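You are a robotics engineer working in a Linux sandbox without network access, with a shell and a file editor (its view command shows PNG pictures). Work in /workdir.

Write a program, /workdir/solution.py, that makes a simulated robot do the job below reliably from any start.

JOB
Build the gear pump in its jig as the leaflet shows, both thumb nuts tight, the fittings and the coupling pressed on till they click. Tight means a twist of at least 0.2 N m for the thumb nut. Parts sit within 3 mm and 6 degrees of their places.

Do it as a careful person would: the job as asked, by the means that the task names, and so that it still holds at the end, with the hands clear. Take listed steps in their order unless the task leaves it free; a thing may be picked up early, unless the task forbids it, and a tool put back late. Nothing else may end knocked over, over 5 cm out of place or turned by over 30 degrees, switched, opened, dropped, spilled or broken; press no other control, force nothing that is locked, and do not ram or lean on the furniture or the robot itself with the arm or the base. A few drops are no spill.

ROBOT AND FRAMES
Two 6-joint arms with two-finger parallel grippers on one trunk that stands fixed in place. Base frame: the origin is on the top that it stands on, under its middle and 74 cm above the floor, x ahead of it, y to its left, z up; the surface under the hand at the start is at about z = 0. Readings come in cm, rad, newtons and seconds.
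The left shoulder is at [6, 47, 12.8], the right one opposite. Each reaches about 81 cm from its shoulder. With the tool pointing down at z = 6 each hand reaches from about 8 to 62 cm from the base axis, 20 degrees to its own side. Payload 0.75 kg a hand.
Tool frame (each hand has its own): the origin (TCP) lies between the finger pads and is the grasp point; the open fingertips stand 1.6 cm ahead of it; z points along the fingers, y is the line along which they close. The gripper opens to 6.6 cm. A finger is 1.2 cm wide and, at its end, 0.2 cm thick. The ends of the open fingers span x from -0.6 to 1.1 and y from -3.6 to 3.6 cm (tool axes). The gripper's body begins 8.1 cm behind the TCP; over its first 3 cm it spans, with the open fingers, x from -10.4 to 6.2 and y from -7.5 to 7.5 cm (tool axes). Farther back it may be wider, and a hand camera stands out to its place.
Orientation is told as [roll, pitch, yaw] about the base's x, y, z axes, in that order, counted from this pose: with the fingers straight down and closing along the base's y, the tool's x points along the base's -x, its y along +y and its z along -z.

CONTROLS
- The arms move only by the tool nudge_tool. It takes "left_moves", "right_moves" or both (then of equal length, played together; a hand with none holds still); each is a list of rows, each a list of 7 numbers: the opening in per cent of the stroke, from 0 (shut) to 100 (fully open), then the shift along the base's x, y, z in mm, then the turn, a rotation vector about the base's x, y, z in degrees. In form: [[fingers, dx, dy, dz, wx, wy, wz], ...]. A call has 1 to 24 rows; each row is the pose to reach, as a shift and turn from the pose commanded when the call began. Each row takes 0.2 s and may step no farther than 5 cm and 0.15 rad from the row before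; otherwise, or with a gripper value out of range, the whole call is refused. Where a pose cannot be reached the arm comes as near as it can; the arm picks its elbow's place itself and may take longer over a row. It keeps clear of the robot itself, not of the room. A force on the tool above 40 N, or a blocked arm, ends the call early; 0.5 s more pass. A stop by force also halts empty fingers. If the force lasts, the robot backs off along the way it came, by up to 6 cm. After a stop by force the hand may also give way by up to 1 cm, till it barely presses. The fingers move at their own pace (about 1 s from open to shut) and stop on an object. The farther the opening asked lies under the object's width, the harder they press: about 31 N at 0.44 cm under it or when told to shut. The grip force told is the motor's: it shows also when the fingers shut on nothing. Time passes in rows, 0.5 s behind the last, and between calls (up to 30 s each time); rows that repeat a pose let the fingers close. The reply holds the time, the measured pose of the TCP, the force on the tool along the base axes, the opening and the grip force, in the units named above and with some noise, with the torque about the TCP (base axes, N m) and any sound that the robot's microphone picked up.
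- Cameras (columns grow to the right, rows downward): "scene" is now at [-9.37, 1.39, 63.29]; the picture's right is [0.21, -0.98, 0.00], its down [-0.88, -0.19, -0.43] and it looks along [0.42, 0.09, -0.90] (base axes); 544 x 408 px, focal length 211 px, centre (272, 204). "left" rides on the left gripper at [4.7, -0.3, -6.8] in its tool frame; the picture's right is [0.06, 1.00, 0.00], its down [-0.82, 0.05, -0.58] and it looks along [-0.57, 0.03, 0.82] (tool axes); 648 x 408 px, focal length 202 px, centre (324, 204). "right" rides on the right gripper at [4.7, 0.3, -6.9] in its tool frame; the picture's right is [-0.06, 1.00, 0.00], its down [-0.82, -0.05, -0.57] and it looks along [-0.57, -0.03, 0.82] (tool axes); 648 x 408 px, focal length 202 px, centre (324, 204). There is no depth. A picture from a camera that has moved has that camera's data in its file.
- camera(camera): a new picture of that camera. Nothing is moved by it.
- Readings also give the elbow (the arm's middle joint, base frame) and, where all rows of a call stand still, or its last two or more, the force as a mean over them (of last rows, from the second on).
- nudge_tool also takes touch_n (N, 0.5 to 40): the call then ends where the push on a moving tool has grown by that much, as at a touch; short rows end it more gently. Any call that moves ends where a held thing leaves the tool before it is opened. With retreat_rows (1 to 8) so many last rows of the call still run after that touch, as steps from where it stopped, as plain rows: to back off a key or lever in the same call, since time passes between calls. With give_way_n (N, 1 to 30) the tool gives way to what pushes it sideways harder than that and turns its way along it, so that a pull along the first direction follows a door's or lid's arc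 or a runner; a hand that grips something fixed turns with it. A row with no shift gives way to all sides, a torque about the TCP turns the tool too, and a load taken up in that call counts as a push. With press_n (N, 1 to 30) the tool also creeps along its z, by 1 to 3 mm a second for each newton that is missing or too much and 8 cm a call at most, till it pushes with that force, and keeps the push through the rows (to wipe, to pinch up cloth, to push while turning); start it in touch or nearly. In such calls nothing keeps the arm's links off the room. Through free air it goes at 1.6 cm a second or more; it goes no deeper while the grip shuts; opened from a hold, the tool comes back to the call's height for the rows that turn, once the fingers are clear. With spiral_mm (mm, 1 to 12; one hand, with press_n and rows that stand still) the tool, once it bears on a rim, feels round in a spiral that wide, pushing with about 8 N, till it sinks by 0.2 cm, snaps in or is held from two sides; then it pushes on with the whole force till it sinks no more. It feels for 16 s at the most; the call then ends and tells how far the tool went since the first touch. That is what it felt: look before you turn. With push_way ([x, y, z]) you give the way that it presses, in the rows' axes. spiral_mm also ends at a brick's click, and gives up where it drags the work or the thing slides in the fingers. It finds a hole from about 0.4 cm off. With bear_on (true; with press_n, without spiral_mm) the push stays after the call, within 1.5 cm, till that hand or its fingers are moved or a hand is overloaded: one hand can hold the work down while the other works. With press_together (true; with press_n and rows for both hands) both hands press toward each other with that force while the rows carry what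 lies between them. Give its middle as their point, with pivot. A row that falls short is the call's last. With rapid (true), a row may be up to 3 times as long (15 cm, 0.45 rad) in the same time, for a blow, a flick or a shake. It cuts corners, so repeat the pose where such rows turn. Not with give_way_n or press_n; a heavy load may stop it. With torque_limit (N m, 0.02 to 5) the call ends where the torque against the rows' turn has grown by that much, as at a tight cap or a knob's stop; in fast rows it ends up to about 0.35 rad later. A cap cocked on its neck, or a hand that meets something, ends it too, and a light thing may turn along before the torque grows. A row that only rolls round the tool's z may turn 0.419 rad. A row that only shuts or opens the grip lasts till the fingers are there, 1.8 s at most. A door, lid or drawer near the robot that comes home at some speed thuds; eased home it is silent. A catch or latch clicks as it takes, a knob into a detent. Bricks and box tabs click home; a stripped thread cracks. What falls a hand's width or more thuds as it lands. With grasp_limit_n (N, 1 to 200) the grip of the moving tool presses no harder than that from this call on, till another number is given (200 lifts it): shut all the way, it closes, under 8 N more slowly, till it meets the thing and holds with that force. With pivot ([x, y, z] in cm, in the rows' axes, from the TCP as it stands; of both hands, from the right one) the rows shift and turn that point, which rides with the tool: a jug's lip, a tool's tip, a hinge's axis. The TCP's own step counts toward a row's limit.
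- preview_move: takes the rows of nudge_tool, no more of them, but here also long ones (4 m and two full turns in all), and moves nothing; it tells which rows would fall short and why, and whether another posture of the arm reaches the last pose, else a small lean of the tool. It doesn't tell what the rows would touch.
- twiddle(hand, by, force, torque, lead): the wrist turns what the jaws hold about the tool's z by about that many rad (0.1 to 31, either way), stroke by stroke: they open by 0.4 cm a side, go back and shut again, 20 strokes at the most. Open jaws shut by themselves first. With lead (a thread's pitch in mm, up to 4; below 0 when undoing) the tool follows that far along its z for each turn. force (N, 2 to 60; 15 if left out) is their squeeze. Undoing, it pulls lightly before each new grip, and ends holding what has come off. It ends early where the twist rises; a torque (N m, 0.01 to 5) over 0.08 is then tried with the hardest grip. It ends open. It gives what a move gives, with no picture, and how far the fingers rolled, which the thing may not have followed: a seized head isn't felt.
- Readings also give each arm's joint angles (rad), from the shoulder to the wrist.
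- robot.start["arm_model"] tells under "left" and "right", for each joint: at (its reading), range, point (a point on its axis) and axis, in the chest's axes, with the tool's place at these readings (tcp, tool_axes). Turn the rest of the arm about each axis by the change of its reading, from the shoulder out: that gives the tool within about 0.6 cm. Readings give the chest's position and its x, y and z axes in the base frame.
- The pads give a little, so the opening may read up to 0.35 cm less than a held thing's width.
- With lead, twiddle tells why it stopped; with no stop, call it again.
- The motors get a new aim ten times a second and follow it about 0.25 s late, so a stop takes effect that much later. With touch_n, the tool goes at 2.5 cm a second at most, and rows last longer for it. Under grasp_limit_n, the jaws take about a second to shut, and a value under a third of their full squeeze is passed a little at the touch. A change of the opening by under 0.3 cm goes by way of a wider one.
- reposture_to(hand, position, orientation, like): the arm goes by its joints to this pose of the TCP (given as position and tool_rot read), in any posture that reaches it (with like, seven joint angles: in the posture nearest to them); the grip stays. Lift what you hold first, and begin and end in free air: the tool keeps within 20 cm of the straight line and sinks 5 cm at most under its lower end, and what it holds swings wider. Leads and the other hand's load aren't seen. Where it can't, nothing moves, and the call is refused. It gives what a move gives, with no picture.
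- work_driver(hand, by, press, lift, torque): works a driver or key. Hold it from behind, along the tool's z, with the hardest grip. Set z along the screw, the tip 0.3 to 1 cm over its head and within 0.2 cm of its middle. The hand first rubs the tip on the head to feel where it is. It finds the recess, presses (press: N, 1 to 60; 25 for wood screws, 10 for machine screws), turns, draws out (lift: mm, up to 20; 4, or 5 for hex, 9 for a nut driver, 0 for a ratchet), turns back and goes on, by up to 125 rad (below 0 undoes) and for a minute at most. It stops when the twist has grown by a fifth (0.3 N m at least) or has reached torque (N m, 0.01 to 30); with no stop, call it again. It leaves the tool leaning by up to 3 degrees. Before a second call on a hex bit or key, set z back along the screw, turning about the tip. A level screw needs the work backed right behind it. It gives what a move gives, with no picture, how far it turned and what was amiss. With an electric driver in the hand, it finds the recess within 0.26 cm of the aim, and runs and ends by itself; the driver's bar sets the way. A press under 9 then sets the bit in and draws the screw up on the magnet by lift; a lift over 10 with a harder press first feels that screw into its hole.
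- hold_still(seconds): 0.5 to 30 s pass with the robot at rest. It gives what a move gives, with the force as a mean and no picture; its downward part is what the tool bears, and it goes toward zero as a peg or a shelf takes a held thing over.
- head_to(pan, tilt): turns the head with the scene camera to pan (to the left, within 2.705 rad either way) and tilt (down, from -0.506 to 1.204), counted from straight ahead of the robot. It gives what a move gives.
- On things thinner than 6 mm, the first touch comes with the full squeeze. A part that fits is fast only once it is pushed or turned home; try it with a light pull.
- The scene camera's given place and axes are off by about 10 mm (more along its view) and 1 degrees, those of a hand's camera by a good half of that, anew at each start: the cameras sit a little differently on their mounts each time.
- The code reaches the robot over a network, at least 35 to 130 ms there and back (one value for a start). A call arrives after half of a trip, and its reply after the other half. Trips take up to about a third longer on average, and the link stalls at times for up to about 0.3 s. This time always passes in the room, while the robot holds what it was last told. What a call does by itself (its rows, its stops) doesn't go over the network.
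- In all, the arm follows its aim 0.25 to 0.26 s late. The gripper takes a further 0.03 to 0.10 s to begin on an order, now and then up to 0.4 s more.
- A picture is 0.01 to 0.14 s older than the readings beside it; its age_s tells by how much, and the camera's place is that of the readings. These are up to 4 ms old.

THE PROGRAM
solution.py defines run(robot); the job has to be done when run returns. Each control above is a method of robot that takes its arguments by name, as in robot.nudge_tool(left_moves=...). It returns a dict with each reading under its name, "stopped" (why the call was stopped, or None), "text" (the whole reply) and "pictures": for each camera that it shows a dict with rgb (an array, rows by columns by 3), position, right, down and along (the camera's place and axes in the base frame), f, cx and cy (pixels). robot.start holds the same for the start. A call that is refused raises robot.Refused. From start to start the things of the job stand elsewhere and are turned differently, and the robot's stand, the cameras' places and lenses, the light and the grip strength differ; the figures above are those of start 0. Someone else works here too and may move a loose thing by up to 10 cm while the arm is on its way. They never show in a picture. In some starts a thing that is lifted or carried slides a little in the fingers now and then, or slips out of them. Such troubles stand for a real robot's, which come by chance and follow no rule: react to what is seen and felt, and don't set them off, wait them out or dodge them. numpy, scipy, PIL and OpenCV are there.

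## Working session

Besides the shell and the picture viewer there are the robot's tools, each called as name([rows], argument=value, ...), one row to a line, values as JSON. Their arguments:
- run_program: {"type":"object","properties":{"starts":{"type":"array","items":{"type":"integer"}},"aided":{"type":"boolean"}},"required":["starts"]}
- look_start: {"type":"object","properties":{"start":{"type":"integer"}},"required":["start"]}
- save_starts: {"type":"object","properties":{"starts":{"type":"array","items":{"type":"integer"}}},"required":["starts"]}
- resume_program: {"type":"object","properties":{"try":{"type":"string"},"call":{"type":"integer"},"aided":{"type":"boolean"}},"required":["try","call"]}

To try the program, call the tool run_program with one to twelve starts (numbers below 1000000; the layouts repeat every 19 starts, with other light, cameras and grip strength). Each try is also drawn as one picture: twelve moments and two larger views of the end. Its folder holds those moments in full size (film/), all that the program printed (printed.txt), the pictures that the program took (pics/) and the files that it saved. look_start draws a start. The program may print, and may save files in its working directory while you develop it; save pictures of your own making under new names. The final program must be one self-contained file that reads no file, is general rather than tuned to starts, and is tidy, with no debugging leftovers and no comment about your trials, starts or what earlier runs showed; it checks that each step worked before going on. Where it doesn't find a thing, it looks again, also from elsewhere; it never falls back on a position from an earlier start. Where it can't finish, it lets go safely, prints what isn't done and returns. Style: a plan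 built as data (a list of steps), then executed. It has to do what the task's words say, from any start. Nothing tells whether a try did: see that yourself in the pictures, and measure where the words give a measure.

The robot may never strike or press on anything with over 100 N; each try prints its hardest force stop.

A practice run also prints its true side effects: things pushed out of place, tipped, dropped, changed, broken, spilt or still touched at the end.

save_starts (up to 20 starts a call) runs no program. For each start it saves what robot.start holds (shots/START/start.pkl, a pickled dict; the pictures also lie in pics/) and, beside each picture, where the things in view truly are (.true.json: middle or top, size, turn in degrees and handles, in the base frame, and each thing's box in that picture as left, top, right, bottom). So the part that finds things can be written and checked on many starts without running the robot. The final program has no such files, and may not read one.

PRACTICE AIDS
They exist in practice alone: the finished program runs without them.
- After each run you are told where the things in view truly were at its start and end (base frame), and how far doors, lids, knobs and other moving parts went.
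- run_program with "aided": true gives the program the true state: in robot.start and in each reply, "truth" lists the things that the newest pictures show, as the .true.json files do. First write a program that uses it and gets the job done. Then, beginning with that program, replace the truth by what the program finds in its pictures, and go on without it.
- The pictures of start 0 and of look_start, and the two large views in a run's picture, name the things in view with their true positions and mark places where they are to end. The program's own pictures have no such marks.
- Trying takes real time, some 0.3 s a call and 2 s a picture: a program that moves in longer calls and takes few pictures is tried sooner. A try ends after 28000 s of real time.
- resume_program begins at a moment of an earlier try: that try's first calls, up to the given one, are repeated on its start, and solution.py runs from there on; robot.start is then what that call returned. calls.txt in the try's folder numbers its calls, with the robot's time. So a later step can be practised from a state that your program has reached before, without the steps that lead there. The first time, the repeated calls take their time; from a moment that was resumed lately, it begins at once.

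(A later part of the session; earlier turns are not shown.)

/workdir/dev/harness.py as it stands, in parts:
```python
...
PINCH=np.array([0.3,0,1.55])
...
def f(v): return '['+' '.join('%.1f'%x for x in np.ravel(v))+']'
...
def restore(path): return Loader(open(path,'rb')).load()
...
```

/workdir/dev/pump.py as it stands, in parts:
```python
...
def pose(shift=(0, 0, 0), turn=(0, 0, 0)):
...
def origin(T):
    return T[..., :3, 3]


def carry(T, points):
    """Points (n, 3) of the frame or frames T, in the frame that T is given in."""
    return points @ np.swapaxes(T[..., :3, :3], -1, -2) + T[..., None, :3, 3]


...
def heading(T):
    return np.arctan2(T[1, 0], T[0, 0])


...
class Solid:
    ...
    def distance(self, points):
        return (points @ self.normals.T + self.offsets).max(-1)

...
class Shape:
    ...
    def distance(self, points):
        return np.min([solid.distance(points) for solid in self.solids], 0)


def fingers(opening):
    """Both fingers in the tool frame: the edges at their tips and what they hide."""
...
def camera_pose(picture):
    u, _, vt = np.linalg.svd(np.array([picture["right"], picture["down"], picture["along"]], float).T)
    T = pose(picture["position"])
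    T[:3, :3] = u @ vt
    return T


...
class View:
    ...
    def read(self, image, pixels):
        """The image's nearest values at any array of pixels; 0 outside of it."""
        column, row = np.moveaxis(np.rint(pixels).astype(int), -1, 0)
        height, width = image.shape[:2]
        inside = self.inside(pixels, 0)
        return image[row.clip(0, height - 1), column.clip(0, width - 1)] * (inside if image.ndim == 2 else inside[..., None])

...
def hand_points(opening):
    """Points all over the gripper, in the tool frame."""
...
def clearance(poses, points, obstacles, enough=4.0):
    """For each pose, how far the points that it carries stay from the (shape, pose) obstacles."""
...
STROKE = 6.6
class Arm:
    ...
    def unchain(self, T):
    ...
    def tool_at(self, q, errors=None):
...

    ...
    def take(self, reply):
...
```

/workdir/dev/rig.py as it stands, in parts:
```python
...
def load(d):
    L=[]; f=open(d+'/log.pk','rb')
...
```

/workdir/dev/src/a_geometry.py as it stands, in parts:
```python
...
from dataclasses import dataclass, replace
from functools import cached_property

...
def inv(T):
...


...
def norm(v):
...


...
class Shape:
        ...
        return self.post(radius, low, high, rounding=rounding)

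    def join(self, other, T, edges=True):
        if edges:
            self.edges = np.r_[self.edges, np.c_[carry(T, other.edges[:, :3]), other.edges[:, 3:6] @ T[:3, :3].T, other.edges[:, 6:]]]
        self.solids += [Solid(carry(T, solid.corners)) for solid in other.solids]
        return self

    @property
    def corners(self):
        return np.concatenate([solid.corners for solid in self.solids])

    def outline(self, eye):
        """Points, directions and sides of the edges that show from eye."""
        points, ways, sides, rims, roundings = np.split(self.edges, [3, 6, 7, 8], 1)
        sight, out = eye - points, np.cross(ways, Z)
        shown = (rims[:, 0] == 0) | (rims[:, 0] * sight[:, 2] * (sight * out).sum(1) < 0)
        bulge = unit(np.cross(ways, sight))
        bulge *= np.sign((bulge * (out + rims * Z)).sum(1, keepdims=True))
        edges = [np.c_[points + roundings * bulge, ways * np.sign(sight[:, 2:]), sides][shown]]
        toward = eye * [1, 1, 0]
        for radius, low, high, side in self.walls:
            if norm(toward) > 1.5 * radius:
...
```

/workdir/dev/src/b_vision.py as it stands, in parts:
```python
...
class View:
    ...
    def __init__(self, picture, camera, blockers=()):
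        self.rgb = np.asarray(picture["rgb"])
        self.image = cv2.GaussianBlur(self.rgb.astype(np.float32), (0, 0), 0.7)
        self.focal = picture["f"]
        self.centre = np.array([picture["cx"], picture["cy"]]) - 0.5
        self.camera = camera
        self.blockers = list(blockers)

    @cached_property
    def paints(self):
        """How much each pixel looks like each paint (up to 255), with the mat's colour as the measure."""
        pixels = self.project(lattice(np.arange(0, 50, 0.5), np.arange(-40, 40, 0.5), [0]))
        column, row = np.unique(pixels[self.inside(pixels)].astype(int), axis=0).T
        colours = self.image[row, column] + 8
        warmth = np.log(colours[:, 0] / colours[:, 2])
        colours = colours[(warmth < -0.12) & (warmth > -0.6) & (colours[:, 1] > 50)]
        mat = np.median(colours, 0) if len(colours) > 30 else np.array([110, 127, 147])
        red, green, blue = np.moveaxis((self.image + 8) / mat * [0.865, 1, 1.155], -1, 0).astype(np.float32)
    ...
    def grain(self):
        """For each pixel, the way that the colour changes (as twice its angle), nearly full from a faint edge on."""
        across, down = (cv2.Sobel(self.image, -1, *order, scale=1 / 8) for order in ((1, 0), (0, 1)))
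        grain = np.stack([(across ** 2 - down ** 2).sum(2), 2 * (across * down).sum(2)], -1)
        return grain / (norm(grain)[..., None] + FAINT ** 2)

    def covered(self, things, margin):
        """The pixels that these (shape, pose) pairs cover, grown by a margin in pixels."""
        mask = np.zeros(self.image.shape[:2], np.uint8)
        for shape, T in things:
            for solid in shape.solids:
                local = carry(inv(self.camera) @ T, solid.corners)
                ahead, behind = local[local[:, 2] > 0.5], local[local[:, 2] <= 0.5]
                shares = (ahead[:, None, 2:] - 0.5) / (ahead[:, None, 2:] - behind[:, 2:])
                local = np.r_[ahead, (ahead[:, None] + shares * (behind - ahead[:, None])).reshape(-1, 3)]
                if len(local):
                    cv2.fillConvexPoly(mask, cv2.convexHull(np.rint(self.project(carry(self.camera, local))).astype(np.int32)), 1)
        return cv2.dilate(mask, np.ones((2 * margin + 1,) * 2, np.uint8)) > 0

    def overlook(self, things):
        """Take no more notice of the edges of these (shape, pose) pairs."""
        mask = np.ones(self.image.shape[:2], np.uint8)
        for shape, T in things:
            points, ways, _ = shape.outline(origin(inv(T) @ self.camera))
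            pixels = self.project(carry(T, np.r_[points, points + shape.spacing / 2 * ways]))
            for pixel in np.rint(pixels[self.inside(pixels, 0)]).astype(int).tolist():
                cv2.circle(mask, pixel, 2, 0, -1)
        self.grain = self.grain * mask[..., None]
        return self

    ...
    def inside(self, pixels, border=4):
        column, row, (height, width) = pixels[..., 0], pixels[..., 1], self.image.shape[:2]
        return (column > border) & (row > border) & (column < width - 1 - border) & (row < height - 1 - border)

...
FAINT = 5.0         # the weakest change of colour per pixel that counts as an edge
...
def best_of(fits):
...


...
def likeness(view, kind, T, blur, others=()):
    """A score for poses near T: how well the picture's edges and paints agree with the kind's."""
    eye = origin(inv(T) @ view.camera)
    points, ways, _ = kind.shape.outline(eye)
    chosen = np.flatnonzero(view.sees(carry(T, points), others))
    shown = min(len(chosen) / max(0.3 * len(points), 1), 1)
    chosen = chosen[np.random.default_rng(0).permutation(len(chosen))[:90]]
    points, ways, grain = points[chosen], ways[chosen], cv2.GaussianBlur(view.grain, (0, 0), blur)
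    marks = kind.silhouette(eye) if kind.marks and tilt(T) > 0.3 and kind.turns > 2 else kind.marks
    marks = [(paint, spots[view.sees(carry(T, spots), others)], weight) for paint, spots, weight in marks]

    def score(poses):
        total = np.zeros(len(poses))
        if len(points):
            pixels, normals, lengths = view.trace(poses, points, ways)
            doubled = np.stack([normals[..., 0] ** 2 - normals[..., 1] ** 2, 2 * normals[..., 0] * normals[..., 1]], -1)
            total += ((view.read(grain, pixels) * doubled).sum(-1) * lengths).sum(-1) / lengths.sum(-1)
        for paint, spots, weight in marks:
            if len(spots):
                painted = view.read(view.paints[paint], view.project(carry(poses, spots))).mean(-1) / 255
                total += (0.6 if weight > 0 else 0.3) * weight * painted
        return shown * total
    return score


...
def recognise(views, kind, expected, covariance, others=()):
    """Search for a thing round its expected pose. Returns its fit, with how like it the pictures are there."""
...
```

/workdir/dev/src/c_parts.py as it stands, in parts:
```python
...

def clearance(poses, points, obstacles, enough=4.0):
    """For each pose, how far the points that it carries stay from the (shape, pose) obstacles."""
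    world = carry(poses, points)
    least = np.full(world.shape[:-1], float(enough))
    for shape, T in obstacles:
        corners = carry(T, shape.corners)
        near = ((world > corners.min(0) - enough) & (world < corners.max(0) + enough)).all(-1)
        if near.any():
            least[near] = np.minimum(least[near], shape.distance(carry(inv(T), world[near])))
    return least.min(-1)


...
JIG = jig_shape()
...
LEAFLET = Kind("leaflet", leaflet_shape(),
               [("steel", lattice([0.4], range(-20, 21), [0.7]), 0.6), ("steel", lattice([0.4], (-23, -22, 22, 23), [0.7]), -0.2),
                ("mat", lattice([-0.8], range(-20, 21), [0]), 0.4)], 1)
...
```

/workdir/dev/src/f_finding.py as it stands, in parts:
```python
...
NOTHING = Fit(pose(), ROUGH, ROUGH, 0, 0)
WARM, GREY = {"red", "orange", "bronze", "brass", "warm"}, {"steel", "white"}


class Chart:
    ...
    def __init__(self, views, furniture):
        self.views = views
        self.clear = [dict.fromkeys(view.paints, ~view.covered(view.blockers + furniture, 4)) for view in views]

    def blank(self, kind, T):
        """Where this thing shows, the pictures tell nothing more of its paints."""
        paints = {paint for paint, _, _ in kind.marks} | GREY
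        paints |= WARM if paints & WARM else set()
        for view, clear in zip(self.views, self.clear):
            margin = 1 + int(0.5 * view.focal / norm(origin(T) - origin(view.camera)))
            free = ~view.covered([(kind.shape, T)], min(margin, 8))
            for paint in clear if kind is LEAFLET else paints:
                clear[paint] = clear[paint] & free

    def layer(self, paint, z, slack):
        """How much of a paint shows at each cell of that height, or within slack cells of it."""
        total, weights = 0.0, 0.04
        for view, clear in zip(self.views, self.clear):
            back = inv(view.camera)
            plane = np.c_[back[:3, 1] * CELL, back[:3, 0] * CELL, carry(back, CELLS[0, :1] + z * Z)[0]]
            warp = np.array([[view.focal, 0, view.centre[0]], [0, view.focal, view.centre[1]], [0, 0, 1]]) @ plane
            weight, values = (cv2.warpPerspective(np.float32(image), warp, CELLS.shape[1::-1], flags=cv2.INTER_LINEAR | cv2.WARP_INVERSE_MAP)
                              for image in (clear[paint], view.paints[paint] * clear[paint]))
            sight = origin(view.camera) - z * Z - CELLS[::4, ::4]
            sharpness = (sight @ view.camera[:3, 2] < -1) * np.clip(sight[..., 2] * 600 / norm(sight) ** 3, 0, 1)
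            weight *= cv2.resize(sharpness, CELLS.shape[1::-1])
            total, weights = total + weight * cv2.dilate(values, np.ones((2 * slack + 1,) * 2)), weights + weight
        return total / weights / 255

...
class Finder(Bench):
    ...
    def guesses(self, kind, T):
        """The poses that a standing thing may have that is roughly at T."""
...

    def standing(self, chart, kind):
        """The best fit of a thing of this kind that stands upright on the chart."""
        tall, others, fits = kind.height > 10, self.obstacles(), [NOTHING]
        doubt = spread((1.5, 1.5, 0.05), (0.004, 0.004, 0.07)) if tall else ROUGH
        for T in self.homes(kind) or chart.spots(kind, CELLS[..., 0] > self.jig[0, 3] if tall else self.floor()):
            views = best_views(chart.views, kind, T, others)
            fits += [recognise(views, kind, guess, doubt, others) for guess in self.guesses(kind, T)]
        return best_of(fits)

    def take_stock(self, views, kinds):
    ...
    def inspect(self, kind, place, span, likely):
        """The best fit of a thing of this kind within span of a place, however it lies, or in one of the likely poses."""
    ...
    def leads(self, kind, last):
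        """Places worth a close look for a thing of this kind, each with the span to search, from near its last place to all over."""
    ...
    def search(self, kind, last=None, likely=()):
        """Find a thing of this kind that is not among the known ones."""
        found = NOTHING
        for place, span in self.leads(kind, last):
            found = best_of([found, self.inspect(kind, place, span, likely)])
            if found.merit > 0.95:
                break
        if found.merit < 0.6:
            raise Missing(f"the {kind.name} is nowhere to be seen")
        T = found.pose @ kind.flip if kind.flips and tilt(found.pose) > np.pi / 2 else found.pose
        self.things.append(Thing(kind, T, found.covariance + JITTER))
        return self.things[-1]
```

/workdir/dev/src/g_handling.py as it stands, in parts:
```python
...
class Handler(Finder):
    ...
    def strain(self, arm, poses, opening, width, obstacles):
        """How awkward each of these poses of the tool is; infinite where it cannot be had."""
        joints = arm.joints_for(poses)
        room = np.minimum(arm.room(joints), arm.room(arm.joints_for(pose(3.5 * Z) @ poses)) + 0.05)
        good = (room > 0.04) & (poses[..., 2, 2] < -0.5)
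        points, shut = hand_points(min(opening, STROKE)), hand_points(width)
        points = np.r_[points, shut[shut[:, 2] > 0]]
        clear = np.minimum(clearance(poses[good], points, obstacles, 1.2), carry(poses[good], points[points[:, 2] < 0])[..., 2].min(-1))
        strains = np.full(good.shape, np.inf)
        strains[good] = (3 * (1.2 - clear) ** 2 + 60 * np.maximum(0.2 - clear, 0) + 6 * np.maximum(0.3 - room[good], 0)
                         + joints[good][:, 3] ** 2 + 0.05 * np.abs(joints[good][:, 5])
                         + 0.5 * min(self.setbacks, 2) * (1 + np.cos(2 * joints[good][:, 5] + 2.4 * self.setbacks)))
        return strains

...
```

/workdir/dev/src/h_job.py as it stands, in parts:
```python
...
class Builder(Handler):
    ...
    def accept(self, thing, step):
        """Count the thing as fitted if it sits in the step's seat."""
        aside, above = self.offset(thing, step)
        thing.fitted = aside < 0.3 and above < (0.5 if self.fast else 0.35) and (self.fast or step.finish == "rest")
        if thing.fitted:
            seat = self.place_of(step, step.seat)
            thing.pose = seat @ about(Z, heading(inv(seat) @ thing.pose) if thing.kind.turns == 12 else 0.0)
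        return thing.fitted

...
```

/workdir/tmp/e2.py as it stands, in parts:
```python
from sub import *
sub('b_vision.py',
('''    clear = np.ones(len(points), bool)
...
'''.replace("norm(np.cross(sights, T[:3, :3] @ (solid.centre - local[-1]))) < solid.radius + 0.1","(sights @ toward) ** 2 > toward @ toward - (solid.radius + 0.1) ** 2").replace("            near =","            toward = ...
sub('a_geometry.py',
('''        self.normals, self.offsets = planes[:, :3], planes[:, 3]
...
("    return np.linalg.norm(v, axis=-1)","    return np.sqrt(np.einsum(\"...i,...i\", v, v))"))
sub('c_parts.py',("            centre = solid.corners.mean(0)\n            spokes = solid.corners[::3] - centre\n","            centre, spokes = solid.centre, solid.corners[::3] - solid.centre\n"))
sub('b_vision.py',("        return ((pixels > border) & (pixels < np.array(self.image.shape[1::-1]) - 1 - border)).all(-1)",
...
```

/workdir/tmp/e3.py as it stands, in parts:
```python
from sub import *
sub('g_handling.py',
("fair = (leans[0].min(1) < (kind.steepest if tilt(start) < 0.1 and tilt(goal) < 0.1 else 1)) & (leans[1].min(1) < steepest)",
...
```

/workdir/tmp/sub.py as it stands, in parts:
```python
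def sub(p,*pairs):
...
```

```bash
cd /workdir; sed -n 194,268p runs/029_start61/dbg.txt | cut -c1-200; cat dev/sheet.py; cat dev/rig.py
```

```text
== c321 7 washer t 687 cpu 117 06:27
  hold washer [22.3 -9.5 1.2] -> [36.9 -0.4 5.7] right 5.6 leans 0 0 yaws 175 30
  #82 c324 measure washer [-0.7 -0.6 -2.1 0.0 0.0 3.2] n41 merit 1.13 err [-0.7 -1.3 -2.4] tilt 0/0
  hold washer [22.2 -9.5 1.0] -> [36.9 -0.4 5.7] right 5.8 leans 0 0 yaws 163 30
  #83 c327 measure washer [0.4 -0.1 0.5 -0.0 0.0 0.1] n52 merit 0.88 err [-0.3 -1.4 -1.9] tilt 0/0
  c328 settle [-0.2 -0.3 -7.4 -0.4 0.3 -0.0]
  c329 lower [1.5 -2.2 -1.7 -0.6 0.1 -0.1] z 0.99 F [-1.0 -0.3 3.6] w 3.79
  c330 shut -> 1.9 24.9N
  #84 c338 GAUGE washer firm [-0.6 -0.1 -0.2 -0.1 0.3 0.0] merits 0.67 0.68 0.68 before err [-1.1 -1.2 -1.2] tilt 1/1 after err [-1.7 -1.4 -1.0] tilt 2/1
  #85 c341 fit jig [0.1 -0.3 -0.4 -0.6 -0.4 -0.0] sup 0.48 n380
  c343 lower [-0.4 -0.2 -3.0 0.4 0.1 0.3] z 6.80 F [-4.3 -8.2 -1.3] w 1.9
  #86 c344 fit jig [-0.3 -0.1 -0.6 -0.4 -0.1 -0.0] sup 0.45 n341
  c346 settle [0.1 -0.1 -14.3 -0.3 0.2 0.1]
  c351 lower [0.5 0.5 4.4 0.2 -0.5 -0.1] z 6.59 F [-6.9 -10.3 2.2] w 1.9
  #87 c359 GAUGE washer firm [-0.1 -0.1 -0.2 0.1 0.0 -0.0] merits 0.61 0.61 0.61 before err [-1.6 -1.1 -1.1] tilt 1/1 after err [-1.7 -1.1 -0.9] tilt 1/1
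  #88 c362 fit jig [-0.3 -0.4 -0.1 -0.2 -0.4 0.0] sup 0.69 n398
  c363 lower [0.3 -1.5 -1.5 -0.3 0.9 -0.2] z 7.02 F [-10.5 -14.5 -1.8] w 1.9
  #89 c364 fit jig [-0.1 -0.3 -0.3 -0.4 0.6 0.1] sup 0.62 n363
  c367 settle [-0.1 0.6 -8.6 -0.2 0.2 -0.1]
  c370 lower [0.2 -0.9 -0.1 0.3 -0.1 -0.0] z 6.18 F [6.7 8.9 13.8] w 1.88
  c372 lower [0.0 0.4 7.1 0.3 -0.2 -0.1] z 6.19 F [-12.4 -18.6 1.7] w 1.88
  #90 c380 GAUGE washer SLID [0.0 0.1 -2.1 0.2 -7.1 1.0] merits 0.59 0.65 0.65 before err [-1.5 -0.6 -2.4] tilt 1/19 after err [-1.3 -0.6 -0.4] tilt 6/19
TROUBLE c380 the washer has slid too far in the fingers
== c380 recover t 815 cpu 125 06:32
  #91 c387 GAUGE washer firm [-0.2 0.0 0.1 0.1 -2.5 0.8] merits 0.68 0.67 0.68 before err [-0.7 -0.7 0.3] tilt 6/20 after err [-0.8 -0.8 0.2] tilt 9/20
  #92 c393 GAUGE washer firm [-0.8 -0.2 0.5 -0.0 -1.2 1.9] merits 0.74 0.73 0.74 before err [-1.1 -1.4 0.4] tilt 0/11 after err [-0.5 -0.9 -0.2] tilt 1/11
  c395 settle [-0.5 -0.4 -10.7 -0.1 0.0 0.0]
  c398 lower [0.2 -0.4 13.5 -0.1 0.1 -0.1] z 0.75 F [-3.2 -7.6 7.3] w 1.88
  hold washer [20.0 -2.0 0.0] -> [36.9 -0.4 5.7] right 3.3 leans 0 0 yaws -129 30
  #93 c402 measure washer [-0.8 -1.5 -1.3 -0.0 0.1 -0.0] n59 merit 1.56 err [-1.6 -1.5 -1.8] tilt 0/0
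  hold washer [19.9 -2.1 -0.1] -> [36.9 -0.4 5.7] right 3.3 leans 0 0 yaws -129 30
  #94 c405 measure washer [0.4 0.7 0.2 -0.0 0.0 0.0] n61 merit 1.50 err [-1.2 -0.8 -1.6] tilt 0/0
  c406 settle [0.1 0.7 -7.3 0.2 0.0 0.2]
  c407 lower [0.2 -0.6 -0.2 -0.3 -0.1 -0.2] z 0.35 F [-0.1 0.9 8.1] w 3.76
  c408 shut -> 1.85 25.3N
  #95 c416 GAUGE washer firm [0.1 -0.0 -0.2 -0.4 1.4 0.0] merits 0.68 0.67 0.68 before err [-1.5 -1.6 -0.8] tilt 1/1 after err [-1.5 -1.6 -0.7] tilt 2/1
  #96 c419 fit jig [-0.1 -0.6 -1.2 0.6 0.6 0.1] sup 0.46 n379
  c420 lower [-0.4 0.4 0.3 -1.2 -0.6 0.2] z 7.17 F [14.4 20.5 2.7] w 1.83
  #97 c421 fit jig [-0.4 -0.7 -1.4 0.5 0.6 0.1] sup 0.49 n369
  c424 settle [0.5 -0.6 -16.1 0.7 0.8 -0.1]
  c429 lower [-0.2 -1.1 -4.5 -0.8 -1.2 0.0] z 5.70 F [3.9 7.3 3.4] w 1.83
  c433 lower [0.2 0.3 1.9 -0.4 0.2 -0.4] z 5.65 F [-11.0 -17.7 -2.5] w 1.88
  #98 c436 fit jig [-0.1 -0.4 -0.8 0.7 0.6 0.1] sup 0.48 n389
  #99 c436 check washer [0.0 0.4 1.2 -0.2 0.1 0.0] n49 merit 1.07 err [-0.8 -0.7 0.5] tilt 1/0
  #100 c436 check washer [-0.0 1.1 1.1 -0.2 0.1 -0.0] n46 merit 1.04 err [-1.1 -0.8 0.0] tilt 1/0
  accept True 0.00 0.00
  TRUTH small washer [0.1 5.4] z [5.7, 6.0] yaw 135.0 tilt 0
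== c436 8 washer t 936 cpu 132 06:36
  hold washer [21.3 -14.5 1.3] -> [36.9 -11.2 5.7] right 5.4 leans 0 0 yaws 166 -135
  #101 c439 measure washer [-1.0 -1.1 -3.0 0.0 0.0 5.0] n59 merit 1.14 err [0.0 -1.5 -2.7] tilt 0/0
  hold washer [21.2 -14.6 1.0] -> [36.9 -11.2 5.7] right 5.4 leans 0 0 yaws 171 -135
  #102 c442 measure washer [0.3 -0.3 1.0 0.0 0.0 0.6] n52 merit 1.00 err [0.3 -1.8 -1.7] tilt 0/0
  c445 settle [1.1 -0.2 -5.9 -0.3 -0.3 0.1]
  c448 lower [0.3 -0.7 0.3 -0.0 0.6 0.3] z 1.21 F [-1.1 0.1 4.0] w 3.76
  c449 shut -> 1.88 24.7N
  #103 c456 GAUGE washer firm [-0.5 -0.1 -0.3 -0.0 -0.2 -0.0] merits 0.68 0.69 0.67 before err [-0.3 -0.9 -1.3] tilt 0/0 after err [0.2 -0.6 -1.0] tilt 0/0
  #104 c459 fit jig [-0.9 -0.5 0.8 -0.5 0.8 -0.1] sup 0.53 n331
  c460 lower [-0.6 -0.8 0.5 0.1 -0.4 0.1] z 7.36 F [-2.1 -3.0 2.6] w 1.88
  #105 c461 fit jig [-1.1 -0.6 1.1 -0.8 0.7 -0.0] sup 0.62 n311
  c464 settle [0.1 0.4 -11.2 -0.4 0.1 0.1]
  c469 lower [2.0 1.8 1.9 0.8 -0.2 0.3] z 6.63 F [-5.2 -5.4 2.7] w 1.88
  #106 c477 GAUGE washer firm [-0.2 -0.0 0.3 0.1 0.7 0.1] merits 0.65 0.67 0.66 before err [0.1 -0.7 -0.5] tilt 0/3 after err [0.2 -0.6 -0.7] tilt 1/3
  #107 c480 fit jig [-0.9 -0.6 0.6 -0.1 0.8 -0.1] sup 0.46 n330
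  c481 lower [-0.9 -0.0 -1.5 -0.2 -0.1 -0.1] z 7.12 F [-4.9 -4.2 0.5] w 1.88
  #108 c482 fit jig [-1.0 -0.7 1.1 -0.9 0.6 0.0] sup 0.64 n308
  c484 settle [0.2 -0.3 -9.8 -0.8 -0.2 -0.3]
  c486 lower [0.3 -0.3 -0.2 0.8 0.2 -0.1] z 6.42 F [-4.0 -5.0 0.6] w 1.88
  c491 lower [0.7 0.5 2.4 0.0 0.2 -0.4] z 5.98 F [-7.6 -8.3 4.3] w 1.88
  #109 c494 fit jig [-0.8 -0.6 1.4 -0.1 0.2 -0.2] sup 0.59 n386
  #110 c494 check washer [-0.3 -0.2 0.3 -0.2 0.2 0.0] n52 merit 0.95 err [-0.8 -1.6 1.3] tilt 0/0
  #111 c494 check washer [-1.9 -1.2 -0.5 -0.2 0.1 0.0] n52 merit 0.98 err [-0.9 -1.7 1.8] tilt 1/0
  accept True 0.00 0.00
  TRUTH small washer [0.0 5.4] z [5.7, 6.0] yaw 136.0 tilt 0
  TRUTH small washer [0.0 -5.3] z [5.7, 6.0] yaw -46.0 tilt 0
== c494 9 bush t 1054 cpu 139 06:39
import sys,cv2,numpy as np,glob,os
ims=[]; d=None
for a in sys.argv[1:]:
    if '_' in a: d='/workdir/runs/'+a; continue
    lo,hi=(a.split('-')*2)[:2]
    for k in range(int(lo),int(hi)+1):
        p=f'{d}/fits/{k:03d}.jpg'
        if os.path.exists(p): ims.append(cv2.imread(p))
n=min(5,len(ims))
while len(ims)%n: ims.append(ims[0]*0)
cv2.imwrite('/workdir/tmp/a.png',np.vstack([np.hstack(ims[i:i+n]) for i in range(0,len(ims),n)]))
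"""Logging proxy for development."""
import pickle,time,sys,os,numpy as np
class Proxy:
    def __init__(s,robot):
        s._r=robot; s.start=robot.start; s.Refused=robot.Refused; s.seen={}; s.n=0; s.f=open('log.pk','wb'); s.tag=''
        s._note(robot.start); pickle.dump(('start',{},robot.start,''),s.f)
    def _note(s,r):
        if r.get('truth'):
            s.now=r['truth']
            for t in s.now: s.seen[(t['name'],round(t['centre'][0]),round(t['centre'][1]))]=t
    def __getattr__(s,name):
        fn=getattr(s._r,name)
        def call(**kw):
            s.n+=1
            w=time.time(); r=fn(**kw); s._note(r); s.last=r; s.tag=(w,time.time())
            pickle.dump((name,kw,r,s.tag),s.f); s.f.flush()
            return r
        return call
def load(d):
    L=[]; f=open(d+'/log.pk','rb')
    while True:
        try: L.append(pickle.load(f))
        except Exception: return L
LOG=None
def say(*a,**k):
    global LOG
    if LOG is None: LOG=open('dbg.txt','w')
    print(*a,file=LOG,flush=True,**k)
np.set_printoptions(precision=2,suppress=True,linewidth=200)
def start_no():
    return int(os.path.basename(os.getcwd()).split('start')[1])
def all_truth(n):
    import json; th={}
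    for c in ['scene','right','left']:
        for t in json.load(open(f'/workdir/shots/{n%19}/pics/000_{c}.true.json'))['things']: th[(t['name'],round(t['centre'][0]),round(t['centre'][1]))]=t
    return th
```

View /workdir/tmp/a.png

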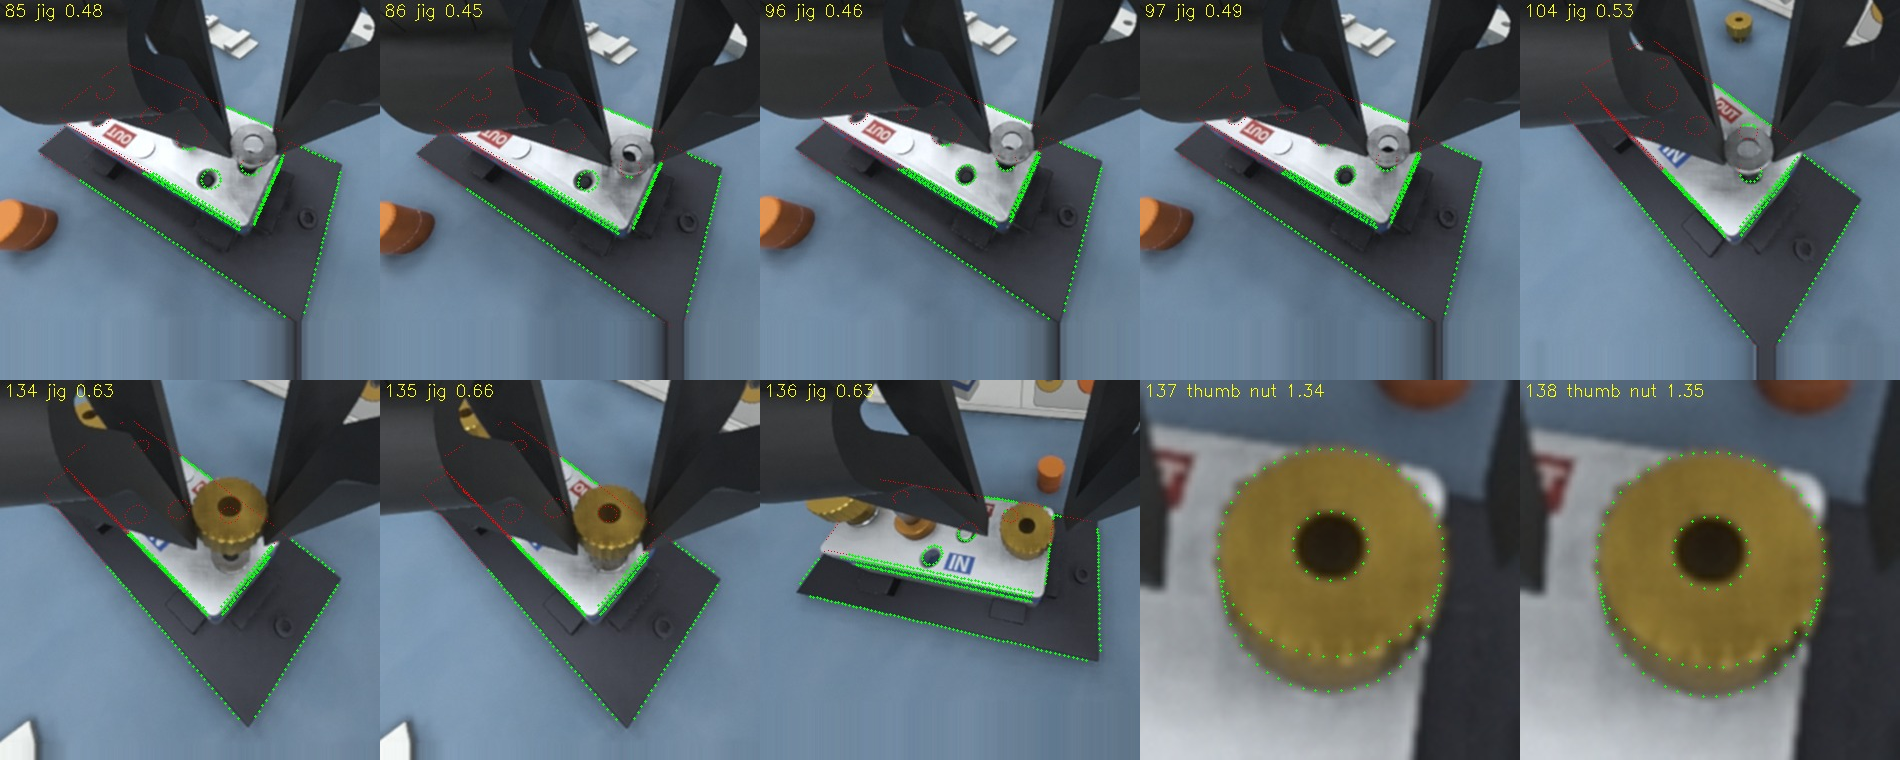

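```bash
cd /workdir; cat > tmp/m2.py <<'E'
from surv import *
L=rig.load('/workdir/runs/029_start57')
b,tag=restore('/workdir/runs/029_start57/ck/96.pk'); arm=b.arms[0]
print(origin(b.jig),heading(b.jig))
for n in (92,93,94,113,114,115):
    arm.take(L[n][2]); T=arm.tool
    F=fingers(arm.opening); tips=carry(b.jig,np.c_[STUDS,[6.7,6.7]])
    print(n,f(origin(T@pose(PINCH))),'stud in tool',f(carry(inv(T),tips)[0]),'dist',F.distance(carry(inv(T),tips)).round(2),'pts',clearance(T[None],hand_points(arm.opening),[(JIG,b.jig)]).round(2),L[n][2]['left_wrist_force'])
    P=hand_points(arm.opening); d=JIG.distance(carry(inv(b.jig)@T,P)); print('   nearest',P[np.argsort(d)[:3]].round(1).tolist(),np.sort(d)[:3])
E
./py tmp/m2.py; ./py dev/sheet.py 029_start57 18-25 29-30
```

```text
[26.29  4.06  0.  ] 0.010661425823217534
92 [21.2 7.8 2.8] stud in tool [2.7 -2.4 -4.1] dist [-0.37  3.35] pts [0.19] [4.8, -4.5, 12.0]
   nearest [[3.3, -2.0, -4.0], [2.4, -1.9, -3.0], [2.4, -2.8, -3.0]] [0.19 0.42 0.47]
93 [21.3 7.7 2.8] stud in tool [2.7 -2.5 -4.0] dist [-0.36  3.27] pts [0.19] [-5.5, 9.1, 15.1]
   nearest [[3.3, -2.1, -4.0], [2.4, -2.0, -3.0], [2.4, -2.9, -3.0]] [0.19 0.41 0.47]
94 [21.3 7.7 2.8] stud in tool [2.7 -2.4 -4.0] dist [-0.37  3.32] pts [0.19] [3.7, -3.2, 13.3]
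   nearest [[3.3, -2.1, -4.0], [2.4, -2.0, -3.0], [2.4, -2.9, -3.0]] [0.19 0.42 0.47]
113 [21.2 7.8 2.9] stud in tool [2.7 -2.4 -4.0] dist [-0.39  3.3 ] pts [0.21] [-2.7, 2.5, 9.3]
   nearest [[3.3, -2.0, -4.0], [2.4, -1.9, -3.0], [2.4, -2.8, -3.0]] [0.21 0.43 0.47]
114 [21.2 7.7 2.8] stud in tool [2.7 -2.5 -4.0] dist [-0.39  3.18] pts [0.2] [-4.6, 9.1, 15.7]
   nearest [[3.3, -2.1, -4.0], [2.4, -2.0, -3.0], [2.4, -2.9, -3.0]] [0.2  0.43 0.47]
115 [21.2 7.7 2.8] stud in tool [2.7 -2.5 -4.1] dist [-0.41  3.19] pts [0.21] [-3.7, 6.5, 9.8]
   nearest [[3.3, -2.0, -4.0], [2.4, -2.0, -3.0], [3.3, -3.1, -4.0]] [0.21 0.44 0.45]
```

View /workdir/tmp/a.png

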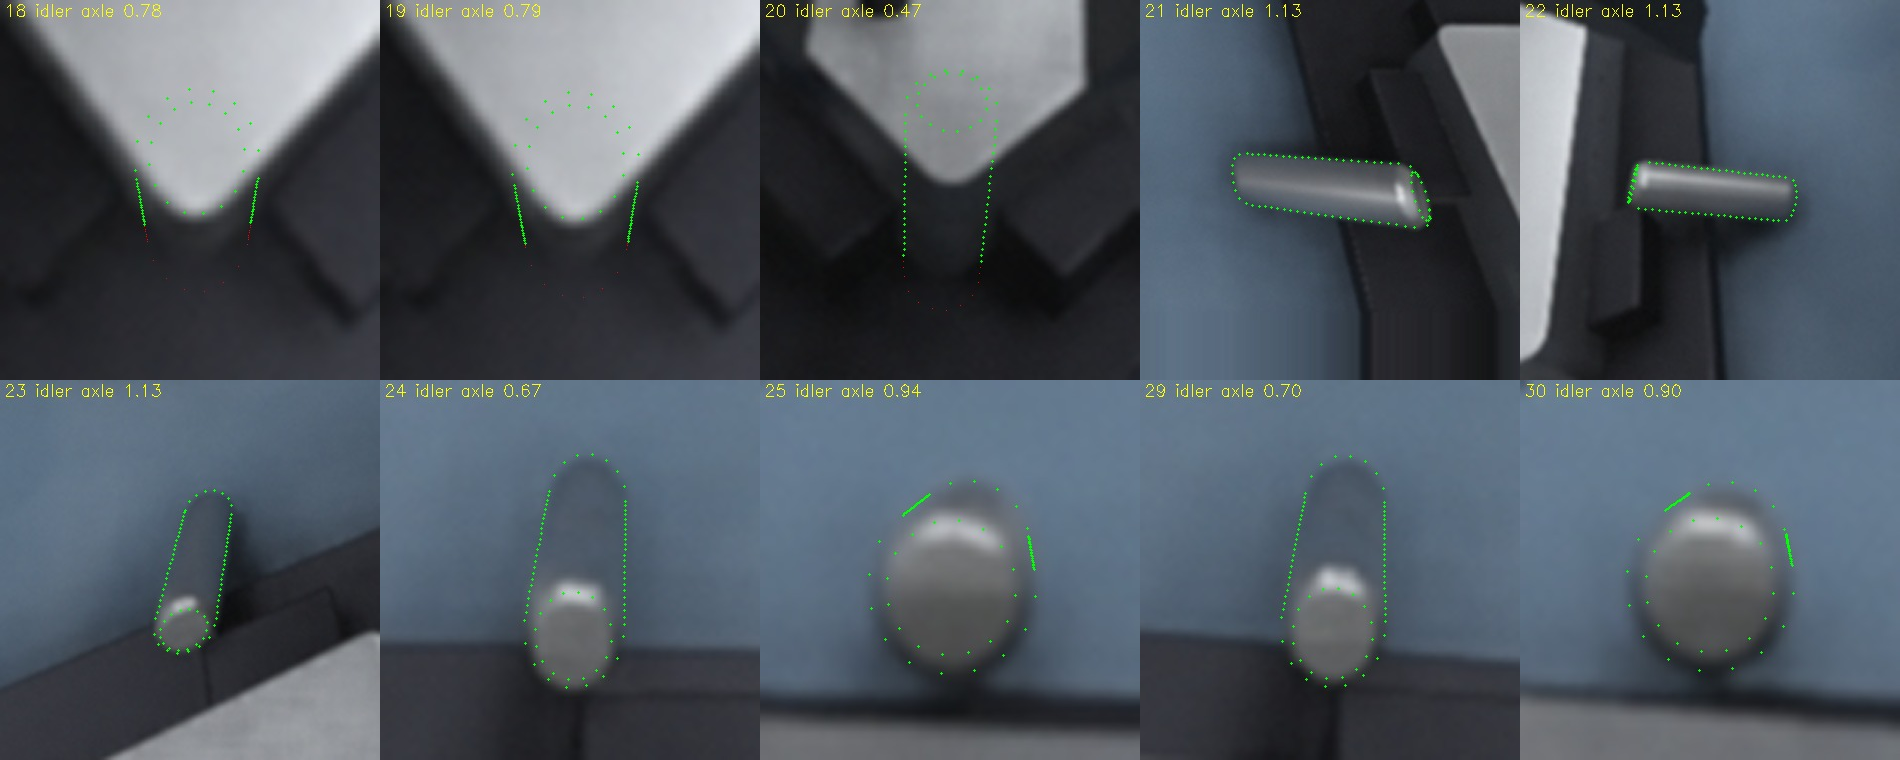

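```bash
cd /workdir; cat > tmp/e1.py <<'E'
from sub import *
sub('a_geometry.py',("from functools import cached_property","from functools import cached_property, lru_cache"))
sub('b_vision.py',
("""        self.image = cv2.GaussianBlur(self.rgb.astype(np.float32), (0, 0), 0.7)
""","""        self.size = self.rgb.shape[:2]
"""),
("""    @cached_property
    def paints(self):""","""    @property
    @lru_cache(maxsize=4)
    def image(self):
        return cv2.GaussianBlur(self.rgb.astype(np.float32), (0, 0), 0.7)

    @cached_property
    def paints(self):"""),
("""(as twice its angle), nearly full from a faint edge on.""","""(as twice its angle); nearly 127 long from a faint edge on."""),
("return grain / (norm(grain)[..., None] + FAINT ** 2)","return np.rint(127 * grain / (norm(grain)[..., None] + FAINT ** 2)).astype(np.int8)"),
("mask = np.zeros(self.image.shape[:2], np.uint8)","mask = np.zeros(self.size, np.uint8)"),
("mask = np.ones(self.image.shape[:2], np.uint8)","mask = np.ones(self.size, np.int8)"),
("pixels[..., 0], pixels[..., 1], self.image.shape[:2]","pixels[..., 0], pixels[..., 1], self.size"),
("cv2.GaussianBlur(view.grain, (0, 0), blur)","cv2.GaussianBlur(view.grain / np.float32(127), (0, 0), blur)"))
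sub('f_finding.py',
("""WARM, GREY = {"red", "orange", "bronze", "brass", "warm"}, {"steel", "white"}
""","""FAMILY = {"steel": 1, "white": 1, "red": 2, "orange": 2, "bronze": 2, "brass": 2, "warm": 2, "blue": 4, "black": 8, "mat": 16}
EVERY_FAMILY = 31
"""),
("""        self.clear = [dict.fromkeys(view.paints, ~view.covered(view.blockers + furniture, 4)) for view in views]
""","""        self.blanked = [view.covered(view.blockers + furniture, 4) * np.uint8(EVERY_FAMILY) for view in views]
"""),
('''        """Where this thing shows, the pictures tell nothing more of its paints."""
        paints = {paint for paint, _, _ in kind.marks} | GREY
        paints |= WARM if paints & WARM else set()
        for view, clear in zip(self.views, self.clear):
            margin = 1 + int(0.5 * view.focal / norm(origin(T) - origin(view.camera)))
            free = ~view.covered([(kind.shape, T)], min(margin, 8))
            for paint in clear if kind is LEAFLET else paints:
                clear[paint] = clear[paint] & free
''','''        """Where this thing shows, the pictures tell nothing more of its families of paints."""
        families = EVERY_FAMILY if kind is LEAFLET else sum({FAMILY["steel"]} | {FAMILY[paint] for paint, _, _ in kind.marks})
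        for view, blanked in zip(self.views, self.blanked):
            margin = 1 + int(0.5 * view.focal / norm(origin(T) - origin(view.camera)))
            blanked[view.covered([(kind.shape, T)], min(margin, 8))] |= families
'''),
("""        for view, clear in zip(self.views, self.clear):
            back = inv(view.camera)""","""        for view, blanked in zip(self.views, self.blanked):
            back, clear = inv(view.camera), (blanked & FAMILY[paint]) == 0"""),
("(clear[paint], view.paints[paint] * clear[paint]))","(clear, view.paints[paint] * clear))"),
("""            fits += [recognise(views, kind, guess, doubt, others) for guess in self.guesses(kind, T)]
        return best_of(fits)""","""            fits += [recognise(views, kind, guess, doubt, others) for guess in self.guesses(kind, T)]
        waist = kind.shape.corners * [0.7, 0.7, 0] + kind.middle
        return best_of(found for found in fits if found is NOTHING or clearance(found.pose, waist, [(JIG, self.jig)]) > -0.1)"""),
("""        for place, span in self.leads(kind, last):
            found = best_of([found, self.inspect(kind, place, span, likely)])
            if found.merit > 0.95:""","""        for count, (place, span) in enumerate(self.leads(kind, last)):
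            found = best_of([found, self.inspect(kind, place, span, likely)])
            if found.merit > 0.95 - 0.025 * count:"""))
sub('c_parts.py',
("""def clearance(poses, points, obstacles, enough=4.0):""",'''def spikes(obstacles):
    """The tops of the obstacles that are thin enough to pass between the points of the gripper."""
    return np.concatenate([carry(T, solid.corners[solid.corners[:, 2] > solid.corners[:, 2].max() - 0.01][::4])
                           for shape, T in obstacles for solid in shape.solids if np.ptp(solid.corners[:, 0]) < 1.5])


def clearance(poses, points, obstacles, enough=4.0):'''))
sub('g_handling.py',
("""        strains = np.full(good.shape, np.inf)
""","""        clear = np.minimum(clear, clearance(inv(poses[good]), spikes(obstacles), [(fingers(min(opening, STROKE)), pose())], 1.2) + 0.3)
        strains = np.full(good.shape, np.inf)
"""))
sub('h_job.py',
("thing.fitted = aside < 0.3 and above < (0.5 if self.fast else 0.35) and (self.fast or step.finish == \"rest\")",
 "thing.fitted = max(aside, above) < 0.6 if self.fast else aside < 0.3 and above < 0.35 and step.finish == \"rest\""))
E
./py tmp/e1.py; ./py dev/build.py; ./py tmp/m1.py 4; ./py tmp/m1.py 0; cat tmp/p1.py
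```

```text
base (85, 88)
views 26 (108, 130)
[] 30.61120154 (273, 273)
housing [-1.3 0.4 -0.9]; shaft block [-0.9 -1.5 -0.5]; fitting block [0.9 -1.2 0.0]; cover [-2.0 1.8 0.2]; ribbed rest [-0.2 -1.7 -0.3]; thumb nut [0.5 -0.6 -0.2]; thumb nut [0.3 1.1 0.2]; coupling [0.3 0.4 0.3]; bush [-0.5 -0.4 -0.1]; idler gear [0.1 -1.4 0.3]; inlet fitting [1.4 -0.4 0.6]; outlet fitting [1.1 -0.7 0.1]; dowel [-1.0 -0.3 -0.5]; dowel [-1.4 -1.3 -0.7]; washer [-0.4 -0.7 1.1]; washer [-0.6 -0.4 0.5]; drive gear [-0.2 -0.4 0.2]; idler axle [-0.3 0.8 -0.2]; base (85, 88)
views 26 (108, 130)
['idler axle'] 33.5265352 (269, 269)
housing [-2.9 0.6 -0.6]; shaft block [-2.9 -1.7 -0.3]; fitting block [2.0 -2.0 -0.2]; cover [-2.9 1.6 0.4]; ribbed rest [0.1 -1.6 -0.0]; thumb nut [3.6 -3.4 0.2]; thumb nut [2.0 0.7 -0.4]; coupling [0.5 1.2 0.4]; bush [2.8 0.4 0.4]; idler gear [1.4 -3.6 0.7]; inlet fitting [0.7 1.0 0.0]; outlet fitting [-0.2 -2.3 -0.3]; dowel [-3.5 -1.1 -0.2]; dowel [-3.2 -1.0 -0.5]; washer [0.8 -1.5 0.9]; washer [0.8 -1.5 1.3]; drive gear [-0.1 0.5 0.3]; from surv import *
for k in map(int,sys.argv[1:]):
    b=stocked(k); out=[]; t0=time.process_time()
    for step in PLAN:
        th=b.part_for(step); goal=b.place_of(step,step.stop)
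        try:
            h=b.next_hold(th,goal); out.append(f'{h.strain:.0f}'+(f'R{180-57.3*tilt(h.take):.0f}' if h.goal is not goal else '')+h.arm.side[0])
        except Lost: out.append('X')
        th.pose=b.place_of(step,step.seat); th.fitted=True
    print(k,f(origin(b.jig)[:2]),f'{time.process_time()-t0:.0f}s',' '.join(out),flush=True)
```

```bash
cd /workdir; cat > tmp/s1.py <<'E'
"""Collect the check views of the late steps."""
from surv import *
import re
out=[]
for d in sorted(glob.glob('/workdir/runs/02[6789]_start*')):
    if not os.path.exists(d+'/ck'): continue
    txt=open(d+'/dbg.txt').read()
    marks=[(int(m[1]),m[2]) for m in re.finditer(r'^== c(\d+) (\S+)',txt,re.M)]
    if not any(m[1]=='8' for m in marks): continue
    L=rig.load(d); n0=len(out)
    for (n,tag),(n2,tag2) in zip(marks,marks[1:]):
        if not tag.isdigit() or int(tag)<5 or not tag2.isdigit(): continue
        try: b,_=restore(f'{d}/ck/{n}.pk')
        except Exception as e: print(d,e); break
        name,kw,r,_=L[n2]
        if name!='camera' or kw['camera']=='scene': continue
        arm=[a for a in b.arms if a.side==kw['camera']][0]; p=r['pictures'][arm.side]
        q=arm.unchain(camera_pose(p)@inv(arm.told_mount)); op=L[n2-1][2][arm.side+'_gripper_width']; T=arm.tool_at(q)
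        out.append((d[-11:],int(tag),p,T@arm.mount,op,T,b.jig,[(t.kind.name,t.pose,t.fitted) for t in b.things]))
    print(d,len(out)-n0,flush=True)
pickle.dump(out,open('/workdir/tmp/checks.pk','wb'))
E
./py tmp/s1.py; ./py tmp/p1.py 0 4 10
```

```text
/workdir/runs/026_start10 8
/workdir/runs/026_start11 5
/workdir/runs/026_start12 2
/workdir/runs/026_start17 5
/workdir/runs/026_start4 3
/workdir/runs/029_start57 9
/workdir/runs/029_start61 7
0 [26.2 4.1] 16s 6R16l 0l 1l 0l 2r 2l 3l 5l 5l 3r 0R0r 0r 1r 1l 0l
4 [36.9 -5.8] 3s 1r 0r 2r 0r 2r 4l 6l 6r 5r 3r 2R15l 0r 1r 1r 0r
10 [26.7 -6.2] 3s 0r 0l 4l 0r 4r 3l 3l 5r 5r 3r 0r 1r 1r 1r 0r
```

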